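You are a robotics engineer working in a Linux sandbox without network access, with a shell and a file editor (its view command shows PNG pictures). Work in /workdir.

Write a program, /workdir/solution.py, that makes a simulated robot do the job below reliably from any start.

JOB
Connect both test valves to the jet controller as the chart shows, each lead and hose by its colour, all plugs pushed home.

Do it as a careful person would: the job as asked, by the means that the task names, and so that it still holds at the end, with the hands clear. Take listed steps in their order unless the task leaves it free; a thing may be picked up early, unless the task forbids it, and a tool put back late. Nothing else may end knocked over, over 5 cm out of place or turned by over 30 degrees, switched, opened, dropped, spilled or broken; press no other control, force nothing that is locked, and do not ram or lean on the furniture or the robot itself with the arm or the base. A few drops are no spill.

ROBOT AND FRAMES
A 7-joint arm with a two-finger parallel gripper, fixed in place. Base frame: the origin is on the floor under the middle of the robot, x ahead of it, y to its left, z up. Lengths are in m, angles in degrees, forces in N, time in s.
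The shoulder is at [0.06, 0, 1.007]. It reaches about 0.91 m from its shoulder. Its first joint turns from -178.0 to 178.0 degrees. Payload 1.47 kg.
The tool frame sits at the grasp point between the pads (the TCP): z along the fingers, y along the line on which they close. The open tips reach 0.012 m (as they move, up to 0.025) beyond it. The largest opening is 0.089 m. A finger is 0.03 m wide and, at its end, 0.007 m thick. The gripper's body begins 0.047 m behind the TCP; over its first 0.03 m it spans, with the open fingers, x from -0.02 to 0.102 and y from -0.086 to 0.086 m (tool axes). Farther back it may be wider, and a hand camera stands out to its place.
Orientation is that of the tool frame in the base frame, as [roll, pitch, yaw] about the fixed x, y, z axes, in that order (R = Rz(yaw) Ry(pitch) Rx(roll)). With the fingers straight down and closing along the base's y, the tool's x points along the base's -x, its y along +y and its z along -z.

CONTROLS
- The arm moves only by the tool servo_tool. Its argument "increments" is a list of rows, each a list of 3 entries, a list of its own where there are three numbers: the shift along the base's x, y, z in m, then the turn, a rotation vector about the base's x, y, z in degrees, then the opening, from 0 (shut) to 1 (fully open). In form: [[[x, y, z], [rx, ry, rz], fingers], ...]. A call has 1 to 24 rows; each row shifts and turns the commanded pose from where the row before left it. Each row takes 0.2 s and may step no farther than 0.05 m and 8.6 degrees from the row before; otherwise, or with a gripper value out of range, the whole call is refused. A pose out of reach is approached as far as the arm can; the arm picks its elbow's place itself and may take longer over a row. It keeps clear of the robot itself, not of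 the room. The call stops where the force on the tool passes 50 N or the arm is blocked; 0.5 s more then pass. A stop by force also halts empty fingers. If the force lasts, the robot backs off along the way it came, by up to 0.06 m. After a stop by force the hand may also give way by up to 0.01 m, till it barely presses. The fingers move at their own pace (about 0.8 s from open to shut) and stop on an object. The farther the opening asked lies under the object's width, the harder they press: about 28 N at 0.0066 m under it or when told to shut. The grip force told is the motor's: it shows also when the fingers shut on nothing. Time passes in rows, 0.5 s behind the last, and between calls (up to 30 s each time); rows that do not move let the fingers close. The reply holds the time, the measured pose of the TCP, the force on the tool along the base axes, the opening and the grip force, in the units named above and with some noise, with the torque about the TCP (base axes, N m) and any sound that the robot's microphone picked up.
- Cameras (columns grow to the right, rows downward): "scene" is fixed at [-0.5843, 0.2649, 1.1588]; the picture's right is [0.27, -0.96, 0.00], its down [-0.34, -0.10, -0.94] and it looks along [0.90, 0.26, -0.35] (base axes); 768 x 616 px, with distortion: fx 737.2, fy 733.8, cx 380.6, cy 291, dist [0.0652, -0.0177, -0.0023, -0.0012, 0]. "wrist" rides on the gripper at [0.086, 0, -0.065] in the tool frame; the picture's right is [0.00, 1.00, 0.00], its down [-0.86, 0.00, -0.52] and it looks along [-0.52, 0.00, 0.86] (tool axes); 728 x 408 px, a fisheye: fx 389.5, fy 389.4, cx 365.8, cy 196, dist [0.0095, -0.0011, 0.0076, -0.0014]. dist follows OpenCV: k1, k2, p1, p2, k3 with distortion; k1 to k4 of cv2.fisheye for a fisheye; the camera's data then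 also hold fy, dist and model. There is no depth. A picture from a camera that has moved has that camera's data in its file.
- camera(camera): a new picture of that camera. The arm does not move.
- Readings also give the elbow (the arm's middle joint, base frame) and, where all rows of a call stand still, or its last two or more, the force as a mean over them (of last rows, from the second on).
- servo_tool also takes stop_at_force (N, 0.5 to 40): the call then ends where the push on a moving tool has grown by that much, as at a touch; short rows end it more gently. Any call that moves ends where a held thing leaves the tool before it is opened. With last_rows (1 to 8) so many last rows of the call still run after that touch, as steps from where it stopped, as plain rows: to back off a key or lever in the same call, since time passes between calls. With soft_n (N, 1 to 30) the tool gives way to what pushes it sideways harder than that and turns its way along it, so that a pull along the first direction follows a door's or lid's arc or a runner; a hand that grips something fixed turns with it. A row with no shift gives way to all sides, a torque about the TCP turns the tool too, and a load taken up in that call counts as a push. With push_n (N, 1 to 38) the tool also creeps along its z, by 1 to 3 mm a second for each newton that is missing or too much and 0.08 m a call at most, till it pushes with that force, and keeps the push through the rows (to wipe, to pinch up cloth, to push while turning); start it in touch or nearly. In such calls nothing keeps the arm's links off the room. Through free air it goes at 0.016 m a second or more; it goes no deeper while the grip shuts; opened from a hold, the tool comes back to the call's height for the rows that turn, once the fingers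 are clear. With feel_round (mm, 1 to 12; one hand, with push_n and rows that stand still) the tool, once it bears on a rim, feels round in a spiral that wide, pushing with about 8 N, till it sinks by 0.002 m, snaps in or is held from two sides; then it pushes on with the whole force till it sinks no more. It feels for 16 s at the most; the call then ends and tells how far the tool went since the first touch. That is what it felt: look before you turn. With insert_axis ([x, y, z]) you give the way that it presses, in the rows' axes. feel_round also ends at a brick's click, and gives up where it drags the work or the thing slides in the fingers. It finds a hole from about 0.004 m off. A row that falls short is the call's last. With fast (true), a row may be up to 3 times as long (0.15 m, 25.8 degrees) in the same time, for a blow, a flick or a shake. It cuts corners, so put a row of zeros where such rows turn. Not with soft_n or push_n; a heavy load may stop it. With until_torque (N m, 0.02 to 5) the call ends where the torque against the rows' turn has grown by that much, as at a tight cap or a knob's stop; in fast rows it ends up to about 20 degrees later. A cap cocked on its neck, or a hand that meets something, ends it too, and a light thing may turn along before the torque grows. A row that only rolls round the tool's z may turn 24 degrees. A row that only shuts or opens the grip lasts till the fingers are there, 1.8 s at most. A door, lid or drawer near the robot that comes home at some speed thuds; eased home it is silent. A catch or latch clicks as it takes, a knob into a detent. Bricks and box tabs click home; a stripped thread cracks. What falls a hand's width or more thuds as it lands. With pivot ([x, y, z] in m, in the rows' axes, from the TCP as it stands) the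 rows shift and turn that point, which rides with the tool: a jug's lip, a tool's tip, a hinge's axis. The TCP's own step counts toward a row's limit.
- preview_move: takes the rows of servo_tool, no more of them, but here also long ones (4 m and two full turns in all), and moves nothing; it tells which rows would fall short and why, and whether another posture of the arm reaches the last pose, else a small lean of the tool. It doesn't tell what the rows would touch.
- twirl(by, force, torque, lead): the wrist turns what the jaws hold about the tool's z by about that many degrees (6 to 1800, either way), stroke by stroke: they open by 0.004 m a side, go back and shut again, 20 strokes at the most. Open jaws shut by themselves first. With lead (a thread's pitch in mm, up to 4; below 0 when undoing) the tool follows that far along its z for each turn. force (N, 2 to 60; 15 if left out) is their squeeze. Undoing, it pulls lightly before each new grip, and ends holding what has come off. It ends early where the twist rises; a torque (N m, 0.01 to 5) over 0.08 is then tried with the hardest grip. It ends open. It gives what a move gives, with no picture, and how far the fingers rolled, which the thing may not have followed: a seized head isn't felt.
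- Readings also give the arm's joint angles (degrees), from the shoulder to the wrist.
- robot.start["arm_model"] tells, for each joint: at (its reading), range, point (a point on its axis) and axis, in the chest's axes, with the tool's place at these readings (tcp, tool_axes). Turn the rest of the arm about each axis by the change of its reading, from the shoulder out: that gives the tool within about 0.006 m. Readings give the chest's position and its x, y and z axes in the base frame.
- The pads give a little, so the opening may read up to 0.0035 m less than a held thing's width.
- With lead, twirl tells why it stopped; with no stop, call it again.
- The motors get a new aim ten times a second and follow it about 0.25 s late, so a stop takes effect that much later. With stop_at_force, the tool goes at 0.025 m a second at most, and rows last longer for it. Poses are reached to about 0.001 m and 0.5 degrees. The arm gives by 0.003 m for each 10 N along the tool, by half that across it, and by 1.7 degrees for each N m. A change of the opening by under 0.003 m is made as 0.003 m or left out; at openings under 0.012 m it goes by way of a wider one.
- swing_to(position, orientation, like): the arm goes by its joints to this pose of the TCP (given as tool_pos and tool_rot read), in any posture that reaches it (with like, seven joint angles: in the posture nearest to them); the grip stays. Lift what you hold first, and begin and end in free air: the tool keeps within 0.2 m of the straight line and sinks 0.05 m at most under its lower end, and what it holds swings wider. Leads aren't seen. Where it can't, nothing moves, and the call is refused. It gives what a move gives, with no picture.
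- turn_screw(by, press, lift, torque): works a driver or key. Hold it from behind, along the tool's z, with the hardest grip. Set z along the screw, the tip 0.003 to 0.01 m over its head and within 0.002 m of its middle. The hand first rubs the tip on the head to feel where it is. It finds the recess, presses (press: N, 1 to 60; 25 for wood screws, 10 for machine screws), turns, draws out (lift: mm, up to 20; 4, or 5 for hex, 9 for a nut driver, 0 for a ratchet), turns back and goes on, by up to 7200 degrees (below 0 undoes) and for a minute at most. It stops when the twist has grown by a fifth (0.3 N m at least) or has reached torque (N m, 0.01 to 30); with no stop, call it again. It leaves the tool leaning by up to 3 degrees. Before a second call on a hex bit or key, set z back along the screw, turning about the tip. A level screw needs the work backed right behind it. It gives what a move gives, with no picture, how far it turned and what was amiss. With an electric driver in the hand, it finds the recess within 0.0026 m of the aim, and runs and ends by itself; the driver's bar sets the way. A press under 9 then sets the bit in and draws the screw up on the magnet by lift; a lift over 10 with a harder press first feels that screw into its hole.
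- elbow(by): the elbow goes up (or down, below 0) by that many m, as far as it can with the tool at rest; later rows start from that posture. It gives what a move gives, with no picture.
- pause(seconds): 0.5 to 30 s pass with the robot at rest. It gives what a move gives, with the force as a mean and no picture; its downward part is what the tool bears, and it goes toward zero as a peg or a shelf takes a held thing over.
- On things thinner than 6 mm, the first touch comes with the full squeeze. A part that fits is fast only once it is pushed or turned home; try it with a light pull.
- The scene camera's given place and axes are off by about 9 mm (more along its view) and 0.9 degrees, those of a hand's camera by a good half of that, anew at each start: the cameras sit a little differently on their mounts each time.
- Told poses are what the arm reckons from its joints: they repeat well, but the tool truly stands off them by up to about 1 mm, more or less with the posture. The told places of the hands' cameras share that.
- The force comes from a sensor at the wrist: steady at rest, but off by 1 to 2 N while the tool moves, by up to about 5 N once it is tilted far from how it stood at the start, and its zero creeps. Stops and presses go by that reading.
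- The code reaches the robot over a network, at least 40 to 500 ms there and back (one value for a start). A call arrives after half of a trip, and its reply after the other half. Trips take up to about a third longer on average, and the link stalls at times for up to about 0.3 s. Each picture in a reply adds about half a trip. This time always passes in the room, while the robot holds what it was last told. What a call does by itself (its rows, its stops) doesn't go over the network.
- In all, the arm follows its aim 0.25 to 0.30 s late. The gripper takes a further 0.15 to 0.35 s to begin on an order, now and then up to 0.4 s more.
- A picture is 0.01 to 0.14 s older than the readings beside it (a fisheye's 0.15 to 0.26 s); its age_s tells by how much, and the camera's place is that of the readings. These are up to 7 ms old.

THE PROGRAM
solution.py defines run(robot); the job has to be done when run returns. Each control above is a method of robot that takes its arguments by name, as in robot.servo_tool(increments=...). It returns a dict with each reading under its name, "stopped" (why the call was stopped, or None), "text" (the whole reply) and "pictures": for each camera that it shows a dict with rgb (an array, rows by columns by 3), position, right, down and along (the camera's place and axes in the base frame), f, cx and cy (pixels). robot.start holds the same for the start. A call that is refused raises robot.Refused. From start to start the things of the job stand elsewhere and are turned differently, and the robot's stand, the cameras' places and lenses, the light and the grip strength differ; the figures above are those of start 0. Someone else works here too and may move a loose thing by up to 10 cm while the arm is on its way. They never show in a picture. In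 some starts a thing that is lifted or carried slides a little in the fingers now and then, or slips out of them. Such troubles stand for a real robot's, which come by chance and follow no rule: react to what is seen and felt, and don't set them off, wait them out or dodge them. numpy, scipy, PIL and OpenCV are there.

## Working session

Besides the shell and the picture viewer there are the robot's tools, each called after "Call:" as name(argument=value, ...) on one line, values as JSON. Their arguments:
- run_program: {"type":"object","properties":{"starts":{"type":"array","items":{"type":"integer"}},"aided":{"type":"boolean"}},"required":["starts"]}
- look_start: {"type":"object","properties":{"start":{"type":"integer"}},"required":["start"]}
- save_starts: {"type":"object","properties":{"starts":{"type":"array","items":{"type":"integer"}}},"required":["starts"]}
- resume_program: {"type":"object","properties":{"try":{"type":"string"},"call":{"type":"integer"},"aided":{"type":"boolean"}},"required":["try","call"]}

Start 0 reads:
t: 0.0
tool_pos: [0.4421, 0.2941, 1.0905]
tool_rot: [-179.9, -0.1, 180.0]
ft_force: [0.0, 0.0, 0.0]
wrist_torque: [0.0, 0.0, 0.0]
grip_width: 0.0889
gripper_force: 0.2
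joint angles: [34.8, 1.0, 2.9, 95.5, -0.1, 83.6, -142.4]
elbow: [0.1061, 0.0347, 1.2992]
chest position: [0.0, -0.0, 1.0069]
chest axes: [[1.0, -0.0002, 0.0], [0.0002, 1.0, 0.0], [0.0, 0.0, 1.0]]
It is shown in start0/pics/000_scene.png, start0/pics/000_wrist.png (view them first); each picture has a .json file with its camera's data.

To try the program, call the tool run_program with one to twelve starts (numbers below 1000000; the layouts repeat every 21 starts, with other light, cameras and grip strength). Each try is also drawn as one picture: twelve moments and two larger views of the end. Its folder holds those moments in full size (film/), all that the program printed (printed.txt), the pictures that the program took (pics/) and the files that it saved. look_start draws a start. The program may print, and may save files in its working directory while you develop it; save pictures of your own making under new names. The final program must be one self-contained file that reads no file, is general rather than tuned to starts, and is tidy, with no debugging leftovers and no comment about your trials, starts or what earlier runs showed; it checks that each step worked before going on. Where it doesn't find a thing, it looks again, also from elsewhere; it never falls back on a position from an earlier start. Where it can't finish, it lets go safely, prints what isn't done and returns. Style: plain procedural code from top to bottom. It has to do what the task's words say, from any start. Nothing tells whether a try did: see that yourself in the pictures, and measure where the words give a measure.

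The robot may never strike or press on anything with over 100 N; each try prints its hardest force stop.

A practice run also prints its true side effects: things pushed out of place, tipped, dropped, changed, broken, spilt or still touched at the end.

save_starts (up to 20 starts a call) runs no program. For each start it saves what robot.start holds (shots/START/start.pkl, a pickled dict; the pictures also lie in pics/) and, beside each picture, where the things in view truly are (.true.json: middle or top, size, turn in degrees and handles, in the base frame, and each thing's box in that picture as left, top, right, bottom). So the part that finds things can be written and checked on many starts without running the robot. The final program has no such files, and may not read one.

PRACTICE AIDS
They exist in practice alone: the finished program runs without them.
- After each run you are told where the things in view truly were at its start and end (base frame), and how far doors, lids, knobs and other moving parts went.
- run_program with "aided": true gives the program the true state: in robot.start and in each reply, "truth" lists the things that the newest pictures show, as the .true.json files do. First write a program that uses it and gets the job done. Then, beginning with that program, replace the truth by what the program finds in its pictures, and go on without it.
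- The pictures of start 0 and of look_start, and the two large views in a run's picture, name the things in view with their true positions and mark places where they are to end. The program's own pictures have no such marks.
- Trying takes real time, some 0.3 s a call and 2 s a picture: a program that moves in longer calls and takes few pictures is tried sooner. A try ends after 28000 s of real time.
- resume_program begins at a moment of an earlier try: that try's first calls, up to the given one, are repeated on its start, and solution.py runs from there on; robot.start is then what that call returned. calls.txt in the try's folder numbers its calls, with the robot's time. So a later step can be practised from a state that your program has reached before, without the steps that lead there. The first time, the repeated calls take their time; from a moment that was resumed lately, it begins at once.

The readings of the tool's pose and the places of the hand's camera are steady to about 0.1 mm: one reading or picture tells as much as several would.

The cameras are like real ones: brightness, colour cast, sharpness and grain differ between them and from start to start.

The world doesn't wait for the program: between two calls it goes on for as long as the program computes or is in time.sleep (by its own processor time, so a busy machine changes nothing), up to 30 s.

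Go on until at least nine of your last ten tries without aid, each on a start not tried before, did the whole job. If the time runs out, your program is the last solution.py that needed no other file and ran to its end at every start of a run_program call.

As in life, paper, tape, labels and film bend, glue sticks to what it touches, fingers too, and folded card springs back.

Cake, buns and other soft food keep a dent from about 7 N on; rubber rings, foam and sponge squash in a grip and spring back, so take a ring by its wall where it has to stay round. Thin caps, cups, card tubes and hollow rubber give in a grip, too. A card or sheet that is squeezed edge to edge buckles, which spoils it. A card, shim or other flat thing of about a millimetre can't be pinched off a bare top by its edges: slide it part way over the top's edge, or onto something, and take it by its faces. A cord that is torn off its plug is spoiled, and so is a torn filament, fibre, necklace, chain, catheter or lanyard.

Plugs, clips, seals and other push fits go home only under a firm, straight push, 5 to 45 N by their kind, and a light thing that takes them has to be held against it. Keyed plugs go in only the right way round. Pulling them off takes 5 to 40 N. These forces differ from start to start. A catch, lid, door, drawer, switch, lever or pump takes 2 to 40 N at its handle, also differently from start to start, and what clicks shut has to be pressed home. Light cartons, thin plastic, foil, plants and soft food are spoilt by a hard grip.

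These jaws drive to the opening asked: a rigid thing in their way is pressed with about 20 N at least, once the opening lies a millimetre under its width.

```bash
cd /workdir; ls -laR . | head -50; cat start0/pics/*.json; nproc; free -g; python3 -V; pip list 2>/dev/null | head -50
```

```text
.:
total 16
drwxr-xr-x  4 agent agent 4096 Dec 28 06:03 .
drwxr-xr-x 22 root  root  4096 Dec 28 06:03 ..
drwxr-xr-x  2 agent agent 4096 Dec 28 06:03 pics
drwxr-xr-x  3 agent agent 4096 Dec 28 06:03 start0

./pics:
total 8
drwxr-xr-x 2 agent agent 4096 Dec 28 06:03 .
drwxr-xr-x 4 agent agent 4096 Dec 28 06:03 ..

./start0:
total 12
drwxr-xr-x 3 agent agent 4096 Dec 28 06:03 .
drwxr-xr-x 4 agent agent 4096 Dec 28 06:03 ..
drwxr-xr-x 2 agent agent 4096 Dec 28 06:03 pics

./start0/pics:
total 900
drwxr-xr-x 2 agent agent   4096 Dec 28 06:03 .
drwxr-xr-x 3 agent agent   4096 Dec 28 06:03 ..
-rw-r--r-- 1 agent agent    278 Jan  1  1970 000_scene.json
-rw-r--r-- 1 agent agent 544780 Jan  1  1970 000_scene.png
-rw-r--r-- 1 agent agent    272 Jan  1  1970 000_wrist.json
-rw-r--r-- 1 agent agent 355281 Jan  1  1970 000_wrist.png
{"position": [-0.5843, 0.2649, 1.1588], "right": [0.2737, -0.9618, 0.0], "down": [-0.3384, -0.0963, -0.936], "along": [0.9003, 0.2562, -0.3519], "f": 737.2, "cx": 380.6, "cy": 291.0, "fy": 733.8, "dist": [0.0652, -0.0177, -0.0023, -0.0012, 0], "model": "radial", "age_s": 0.064}{"position": [0.3558, 0.294, 1.1554], "right": [-0.0002, 1.0, -0.0015], "down": [0.8563, 0.001, 0.5164], "along": [0.5164, -0.0012, -0.8563], "f": 389.5, "cx": 365.8, "cy": 196.0, "fy": 389.4, "dist": [0.0095, -0.0011, 0.0076, -0.0014], "model": "fisheye", "age_s": 0.178}2
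               total        used        free      shared  buff/cache   available
Mem:               3           0           3           0           0           3
Swap:              0           0           0
Python 3.13.15
```

View /workdir/start0/pics/000_scene.png

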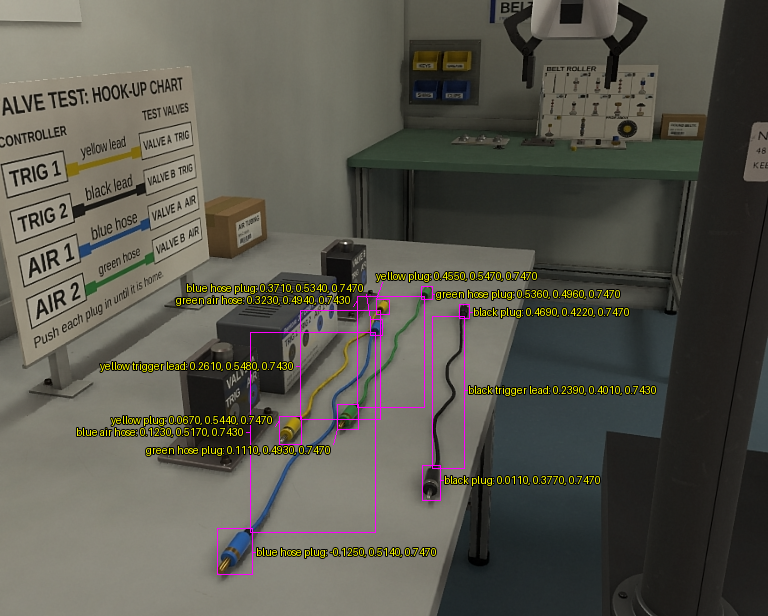

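View /workdir/start0/pics/000_wrist.png

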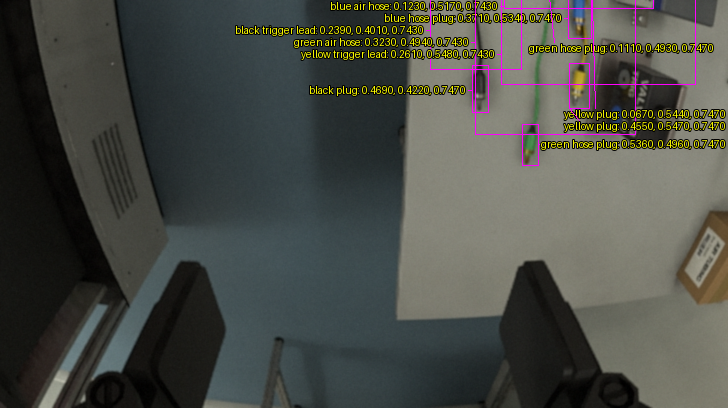

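Call:
save_starts(starts=[0,1,2,3,4,5,6,7,8,9,10,11,12,13,14,15,16,17,18,19])

```text
shots/0: start.pkl, pics/000_scene.true.json, pics/000_wrist.true.json
shots/1: start.pkl, pics/000_scene.true.json, pics/000_wrist.true.json
shots/2: start.pkl, pics/000_scene.true.json, pics/000_wrist.true.json
shots/3: start.pkl, pics/000_scene.true.json, pics/000_wrist.true.json
shots/4: start.pkl, pics/000_scene.true.json, pics/000_wrist.true.json
shots/5: start.pkl, pics/000_scene.true.json, pics/000_wrist.true.json
shots/6: start.pkl, pics/000_scene.true.json, pics/000_wrist.true.json
shots/7: start.pkl, pics/000_scene.true.json, pics/000_wrist.true.json
shots/8: start.pkl, pics/000_scene.true.json, pics/000_wrist.true.json
shots/9: start.pkl, pics/000_scene.true.json, pics/000_wrist.true.json
shots/10: start.pkl, pics/000_scene.true.json, pics/000_wrist.true.json
shots/11: start.pkl, pics/000_scene.true.json, pics/000_wrist.true.json
shots/12: start.pkl, pics/000_scene.true.json, pics/000_wrist.true.json
shots/13: start.pkl, pics/000_scene.true.json, pics/000_wrist.true.json
shots/14: start.pkl, pics/000_scene.true.json, pics/000_wrist.true.json
shots/15: start.pkl, pics/000_scene.true.json, pics/000_wrist.true.json
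shots/16: start.pkl, pics/000_scene.true.json, pics/000_wrist.true.json
shots/17: start.pkl, pics/000_scene.true.json, pics/000_wrist.true.json
shots/18: start.pkl, pics/000_scene.true.json, pics/000_wrist.true.json
shots/19: start.pkl, pics/000_scene.true.json, pics/000_wrist.true.json
```

```bash
cd /workdir; ls -R shots | head -40; cat shots/0/pics/*true.json; python3 -c "
import numpy, scipy, cv2, PIL; print(numpy.__version__, scipy.__version__, cv2.__version__, PIL.__version__)"; python3 -c "import torch" ; python3 -c "import sklearn"; python3 -c "import matplotlib"; which gcc g++ cc; fc-list | head -20
```

```text
shots:
0
1
10
11
12
13
14
15
16
17
18
19
2
3
4
5
6
7
8
9

shots/0:
pics
start.pkl

shots/0/pics:
000_scene.json
000_scene.png
000_scene.true.json
000_wrist.json
000_wrist.png
000_wrist.true.json

shots/1:
pics
start.pkl

shots/1/pics:
000_scene.json
{"time_s": 0.0, "things": [{"name": "blue air hose", "centre": [0.123, 0.517, 0.743], "corners": [[0.347, 0.531, 0.747], [0.347, 0.531, 0.747], [-0.101, 0.514, 0.747], [-0.101, 0.514, 0.747]], "top_z": 0.747, "box": [250, 332, 375, 532]}, {"name": "blue hose plug", "centre": [-0.125, 0.514, 0.747], "size": [0.014, 0.014, 0.052], "yaw": 90.0, "tilt": 90, "foot_top_z": [0.74, 0.754], "box": [217, 528, 252, 574]}, {"name": "blue hose plug", "centre": [0.371, 0.534, 0.747], "size": [0.014, 0.014, 0.052], "yaw": 97.0, "tilt": 90, "foot_top_z": [0.74, 0.754], "box": [370, 319, 382, 335]}, {"name": "black trigger lead", "centre": [0.239, 0.401, 0.743], "corners": [[0.445, 0.42, 0.747], [0.445, 0.42, 0.747], [0.035, 0.379, 0.747], [0.035, 0.379, 0.747]], "top_z": 0.747, "box": [432, 316, 464, 468]}, {"name": "black plug", "centre": [0.011, 0.377, 0.747], "size": [0.014, 0.014, 0.052], "yaw": 96.0, "tilt": 90, "foot_top_z":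 [0.74, 0.754], "box": [422, 465, 440, 500]}, {"name": "black plug", "centre": [0.469, 0.422, 0.747], "size": [0.014, 0.014, 0.052], "yaw": 96.0, "tilt": 90, "foot_top_z": [0.74, 0.754], "box": [459, 304, 469, 318]}, {"name": "green air hose", "centre": [0.323, 0.494, 0.743], "corners": [[0.512, 0.495, 0.747], [0.512, 0.495, 0.747], [0.135, 0.492, 0.747], [0.135, 0.492, 0.747]], "top_z": 0.747, "box": [357, 296, 424, 407]}, {"name": "green hose plug", "centre": [0.111, 0.493, 0.747], "size": [0.014, 0.014, 0.052], "yaw": 88.0, "tilt": 90, "foot_top_z": [0.74, 0.754], "box": [337, 404, 358, 429]}, {"name": "green hose plug", "centre": [0.536, 0.496, 0.747], "size": [0.014, 0.014, 0.052], "yaw": -90.0, "tilt": 90, "foot_top_z": [0.74, 0.754], "box": [421, 286, 432, 299]}, {"name": "yellow trigger lead", "centre": [0.261, 0.548, 0.743], "corners": [[0.431, 0.547, 0.747], [0.431, 0.547, 0.747], [0.091, 0.544, 0.747], [0.091, 0.544, 0.747]], "top_z": 0.747, "box": [300, 310, 380, 419]}, {"name": "yellow plug", "centre": [0.067, 0.544, 0.747], "size": [0.014, 0.014, 0.052], "yaw": 91.0, "tilt": 90, "foot_top_z": [0.74, 0.754], "box": [279, 416, 301, 444]}, {"name": "yellow plug", "centre": [0.455, 0.547, 0.747], "size": [0.014, 0.014, 0.052], "yaw": 91.0, "tilt": 90, "foot_top_z": [0.74, 0.754], "box": [376, 299, 389, 314]}]}{"time_s": 0.0, "things": [{"name": "blue air hose", "centre": [0.123, 0.517, 0.743], "corners": [[0.347, 0.531, 0.747], [0.347, 0.531, 0.747], [-0.101, 0.514, 0.747], [-0.101, 0.514, 0.747]], "top_z": 0.747, "box": [504, -242, 653, 8]}, {"name": "blue hose plug", "centre": [-0.125, 0.514, 0.747], "size": [0.014, 0.014, 0.052], "yaw": 90.0, "tilt": 90, "foot_top_z": [0.74, 0.754]}, {"name": "blue hose plug", "centre": [0.371, 0.534, 0.747], "size": [0.014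, 0.014, 0.052], "yaw": 97.0, "tilt": 90, "foot_top_z": [0.74, 0.754], "box": [568, -11, 591, 38]}, {"name": "black trigger lead", "centre": [0.239, 0.401, 0.743], "corners": [[0.445, 0.42, 0.747], [0.445, 0.42, 0.747], [0.035, 0.379, 0.747], [0.035, 0.379, 0.747]], "top_z": 0.747, "box": [430, -253, 521, 69]}, {"name": "black plug", "centre": [0.011, 0.377, 0.747], "size": [0.014, 0.014, 0.052], "yaw": 96.0, "tilt": 90, "foot_top_z": [0.74, 0.754]}, {"name": "black plug", "centre": [0.469, 0.422, 0.747], "size": [0.014, 0.014, 0.052], "yaw": 96.0, "tilt": 90, "foot_top_z": [0.74, 0.754], "box": [472, 65, 488, 112]}, {"name": "green air hose", "centre": [0.323, 0.494, 0.743], "corners": [[0.512, 0.495, 0.747], [0.512, 0.495, 0.747], [0.135, 0.492, 0.747], [0.135, 0.492, 0.747]], "top_z": 0.747, "box": [475, -208, 635, 134]}, {"name": "green hose plug", "centre": [0.111, 0.493, 0.747], "size": [0.014, 0.014, 0.052], "yaw": 88.0, "tilt": 90, "foot_top_z": [0.74, 0.754], "box": [529, -236, 579, -183]}, {"name": "green hose plug", "centre": [0.536, 0.496, 0.747], "size": [0.014, 0.014, 0.052], "yaw": -90.0, "tilt": 90, "foot_top_z": [0.74, 0.754], "box": [522, 124, 538, 165]}, {"name": "yellow trigger lead", "centre": [0.261, 0.548, 0.743], "corners": [[0.431, 0.547, 0.747], [0.431, 0.547, 0.747], [0.091, 0.544, 0.747], [0.091, 0.544, 0.747]], "top_z": 0.747, "box": [501, -236, 695, 84]}, {"name": "yellow plug", "centre": [0.067, 0.544, 0.747], "size": [0.014, 0.014, 0.052], "yaw": 91.0, "tilt": 90, "foot_top_z": [0.74, 0.754], "box": [586, -221, 605, -206]}, {"name": "yellow plug", "centre": [0.455, 0.547, 0.747], "size": [0.014, 0.014, 0.052], "yaw": 91.0, "tilt": 90, "foot_top_z": [0.74, 0.754], "box": [569, 63, 589, 108]}]}2.3.5 1.16.1 4.12.0 12.3.0Traceback (most recent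 call last):
  File "<string>", line 1, in <module>
    import torch
ModuleNotFoundError: No module named 'torch'
Traceback (most recent call last):
  File "<string>", line 1, in <module>
    import sklearn
ModuleNotFoundError: No module named 'sklearn'
Traceback (most recent call last):
  File "<string>", line 1, in <module>
    import matplotlib
ModuleNotFoundError: No module named 'matplotlib'
which: no gcc in (/usr/local/sbin:/usr/local/bin:/usr/sbin:/usr/bin:/sbin:/bin)
which: no g++ in (/usr/local/sbin:/usr/local/bin:/usr/sbin:/usr/bin:/sbin:/bin)
which: no cc in (/usr/local/sbin:/usr/local/bin:/usr/sbin:/usr/bin:/sbin:/bin)
bash: fc-list: command not found
```

```bash
cd /workdir; mkdir -p v; cat > m1.py <<'E'
import pickle, numpy as np, cv2, json
ims=[];w=[]
for i in range(20):
    s=pickle.load(open(f'shots/{i}/start.pkl','rb'))
    if i==0:
        for k,v in s.items():
            if k!='pictures': print(k,v)
        print({k:(v if k!='rgb' else v.shape) for k,v in s['pictures']['scene'].items()})
    print(i,s['tool_pos'],s['tool_rot'],s['pictures']['scene']['position'],s['pictures']['scene']['rgb'].shape,s['pictures']['wrist']['rgb'].shape, s['pictures']['wrist']['f'], s['pictures']['wrist']['position'])
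    a=s['pictures']['scene']['rgb'][...,::-1].copy(); cv2.putText(a,str(i),(10,30),0,1,(0,0,255),2); ims.append(cv2.resize(a,(768,616)))
    a=s['pictures']['wrist']['rgb'][...,::-1].copy(); cv2.putText(a,str(i),(10,30),0,1,(0,0,255),2); w.append(cv2.resize(a,(728,408)))
for k in range(5):
    cv2.imwrite(f'v/sc{k}.png',np.vstack([np.hstack(ims[4*k:4*k+2]),np.hstack(ims[4*k+2:4*k+4])]))
cv2.imwrite('v/wr.png',cv2.resize(np.vstack([np.hstack(w[4*k:4*k+4]) for k in range(5)]),None,fx=.6,fy=.6,interpolation=cv2.INTER_AREA))
E
python3 m1.py
```

```text
stopped None
text t: 0.0
tool_pos: [0.4421, 0.2941, 1.0905]
tool_rot: [-179.9, -0.1, 180.0]
ft_force: [0.0, 0.0, 0.0]
wrist_torque: [0.0, 0.0, 0.0]
grip_width: 0.0889
gripper_force: 0.2
joint angles: [34.8, 1.0, 2.9, 95.5, -0.1, 83.6, -142.4]
elbow: [0.1061, 0.0347, 1.2992]
chest position: [0.0, -0.0, 1.0069]
chest axes: [[1.0, -0.0002, 0.0], [0.0002, 1.0, 0.0], [0.0, 0.0, 1.0]]
t 0.0
tool_pos [0.4421, 0.2941, 1.0905]
tool_rot [-179.9, -0.1, 180.0]
ft_force [0.0, 0.0, 0.0]
wrist_torque [0.0, 0.0, 0.0]
grip_width 0.0889
gripper_force 0.2
joint angles [34.8, 1.0, 2.9, 95.5, -0.1, 83.6, -142.4]
elbow [0.1061, 0.0347, 1.2992]
chest position [0.0, -0.0, 1.0069]
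chest axes [[1.0, -0.0002, 0.0], [0.0002, 1.0, 0.0], [0.0, 0.0, 1.0]]
arm_model {'at': [34.79, 0.98, 2.85, 95.48, -0.08, 83.65, -142.36], 'range': [[-175.0, 175.0], [-116.0, 118.0], [-175.0, 175.0], [-3.0, 181.0], [-175.0, 175.0], [-95.0, 178.0], [-175.0, 175.0]], 'point': [[0.06, 0.0, 0.0], [0.06, 0.0, 0.0], [0.0641, 0.0029, 0.293], [0.1057, 0.0349, 0.2921], [0.3821, 0.2481, 0.3305], [0.3821, 0.2481, 0.3305], [0.4421, 0.2944, 0.2334]], 'axis': [[0.0, 0.0, 1.0], [-0.5706, 0.8212, 0.0], [0.0141, 0.0098, 0.9999], [-0.6108, 0.7918, 0.0009], [0.7867, 0.607, -0.1125], [-0.6109, 0.7917, -0.0005], [-0.0012, -0.0015, -1.0]], 'slides': [False, False, False, False, False, False, False], 'tcp': [0.442, 0.2941, 0.0836], 'tool_axes': [[-1.0, -0.0002, 0.0012], [-0.0002, 1.0, -0.0015], [-0.0012, -0.0015, -1.0]]}
{'position': array([-0.5843,  0.2649,  1.1588]), 'right': array([ 0.2737, -0.9618,  0.    ]), 'down': array([-0.3384, -0.0963, -0.936 ]), 'along': array([ 0.9003,  0.2562, -0.3519]), 'f': 737.2, 'cx': 380.6, 'cy': 291.0, 'fy': 733.8, 'dist': array([ 0.0652, -0.0177, -0.0023, -0.0012,  0.    ]), 'model': 'radial', 'age_s': 0.064, 'rgb': (616, 768, 3)}
0 [0.4421, 0.2941, 1.0905] [-179.9, -0.1, 180.0] [-0.5843  0.2649  1.1588] (616, 768, 3) (408, 728, 3) 389.5 [0.3558 0.294  1.1554]
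1 [0.2507, 0.3479, 1.1235] [180.0, 0.0, 179.9] [-0.4752  0.1811  1.1487] (616, 768, 3) (408, 728, 3) 389.5 [0.164  0.348  1.1887]
2 [-0.1485, 0.415, 1.1078] [179.9, -0.1, -180.0] [-0.5138  0.1038  1.0609] (616, 768, 3) (408, 728, 3) 389.5 [-0.2347  0.4152  1.1729]
3 [0.3445, 0.4074, 1.1039] [180.0, 0.0, -179.9] [-0.4858  0.1677  1.0972] (616, 768, 3) (408, 728, 3) 389.5 [0.258  0.4073 1.1686]
4 [0.4127, 0.2091, 1.0433] [-180.0, 0.1, 180.0] [0.7687 0.3278 1.5774] (616, 768, 3) (408, 728, 3) 389.5 [0.3267 0.2092 1.108 ]
5 [0.3907, 0.0897, 1.0617] [180.0, 0.0, 179.9] [-0.4492  0.2295  1.1536] (616, 768, 3) (408, 728, 3) 389.5 [0.3041 0.0896 1.1265]
6 [0.389, 0.2506, 1.0908] [180.0, 0.0, 180.0] [-0.5414  0.2645  1.0753] (616, 768, 3) (408, 728, 3) 389.5 [0.3027 0.2504 1.1554]
7 [0.3707, 0.2825, 1.0958] [180.0, 0.0, 180.0] [-0.2496  0.1644  1.56  ] (616, 768, 3) (408, 728, 3) 389.5 [0.2843 0.2822 1.1606]
8 [0.0544, 0.4573, 1.0928] [-180.0, 0.1, 180.0] [-0.5437  0.2642  1.2532] (616, 768, 3) (408, 728, 3) 389.5 [-0.0318  0.4573  1.1576]
9 [0.3398, 0.1947, 1.1179] [180.0, 0.0, -180.0] [0.8199 0.0723 1.1866] (616, 768, 3) (408, 728, 3) 389.5 [0.2535 0.1946 1.1828]
10 [0.3554, 0.3687, 1.0269] [-180.0, 0.0, 180.0] [ 1.027  -0.0545  1.1426] (616, 768, 3) (408, 728, 3) 389.5 [0.2693 0.3688 1.092 ]
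11 [0.4019, 0.2313, 1.0552] [180.0, 0.1, -180.0] [ 0.7918 -0.1203  1.1933] (616, 768, 3) (408, 728, 3) 389.5 [0.3153 0.2311 1.12  ]
12 [0.0222, 0.42, 1.0847] [-179.9, 0.0, -180.0] [0.7132 0.0433 1.3736] (616, 768, 3) (408, 728, 3) 389.5 [-0.0642  0.4207  1.1496]
13 [0.1448, 0.4235, 1.119] [-180.0, 0.0, -180.0] [0.8622 0.0683 1.355 ] (616, 768, 3) (408, 728, 3) 389.5 [0.058  0.4237 1.184 ]
14 [0.3687, 0.2798, 1.0734] [-180.0, 0.1, 180.0] [-0.1898  0.2888  1.5859] (616, 768, 3) (408, 728, 3) 389.5 [0.2823 0.2797 1.1384]
15 [0.1431, 0.3269, 1.1002] [-180.0, 0.0, 180.0] [-0.6445  0.1536  1.1113] (616, 768, 3) (408, 728, 3) 389.5 [0.0569 0.3269 1.165 ]
16 [0.3794, 0.0967, 1.0616] [180.0, 0.0, -179.9] [-0.5126  0.3323  1.117 ] (616, 768, 3) (408, 728, 3) 389.5 [0.2932 0.0971 1.1264]
17 [0.014, 0.4018, 1.0892] [180.0, 0.0, 180.0] [-0.5613  0.2515  1.0801] (616, 768, 3) (408, 728, 3) 389.5 [-0.0722  0.4018  1.154 ]
18 [0.4592, 0.273, 1.0197] [180.0, 0.1, 180.0] [-0.5021  0.0958  1.0702] (616, 768, 3) (408, 728, 3) 389.5 [0.373  0.273  1.0846]
19 [0.0054, 0.4791, 1.0792] [180.0, 0.0, 180.0] [-0.4859  0.2787  1.2262] (616, 768, 3) (408, 728, 3) 389.5 [-0.0812  0.4788  1.1441]
```

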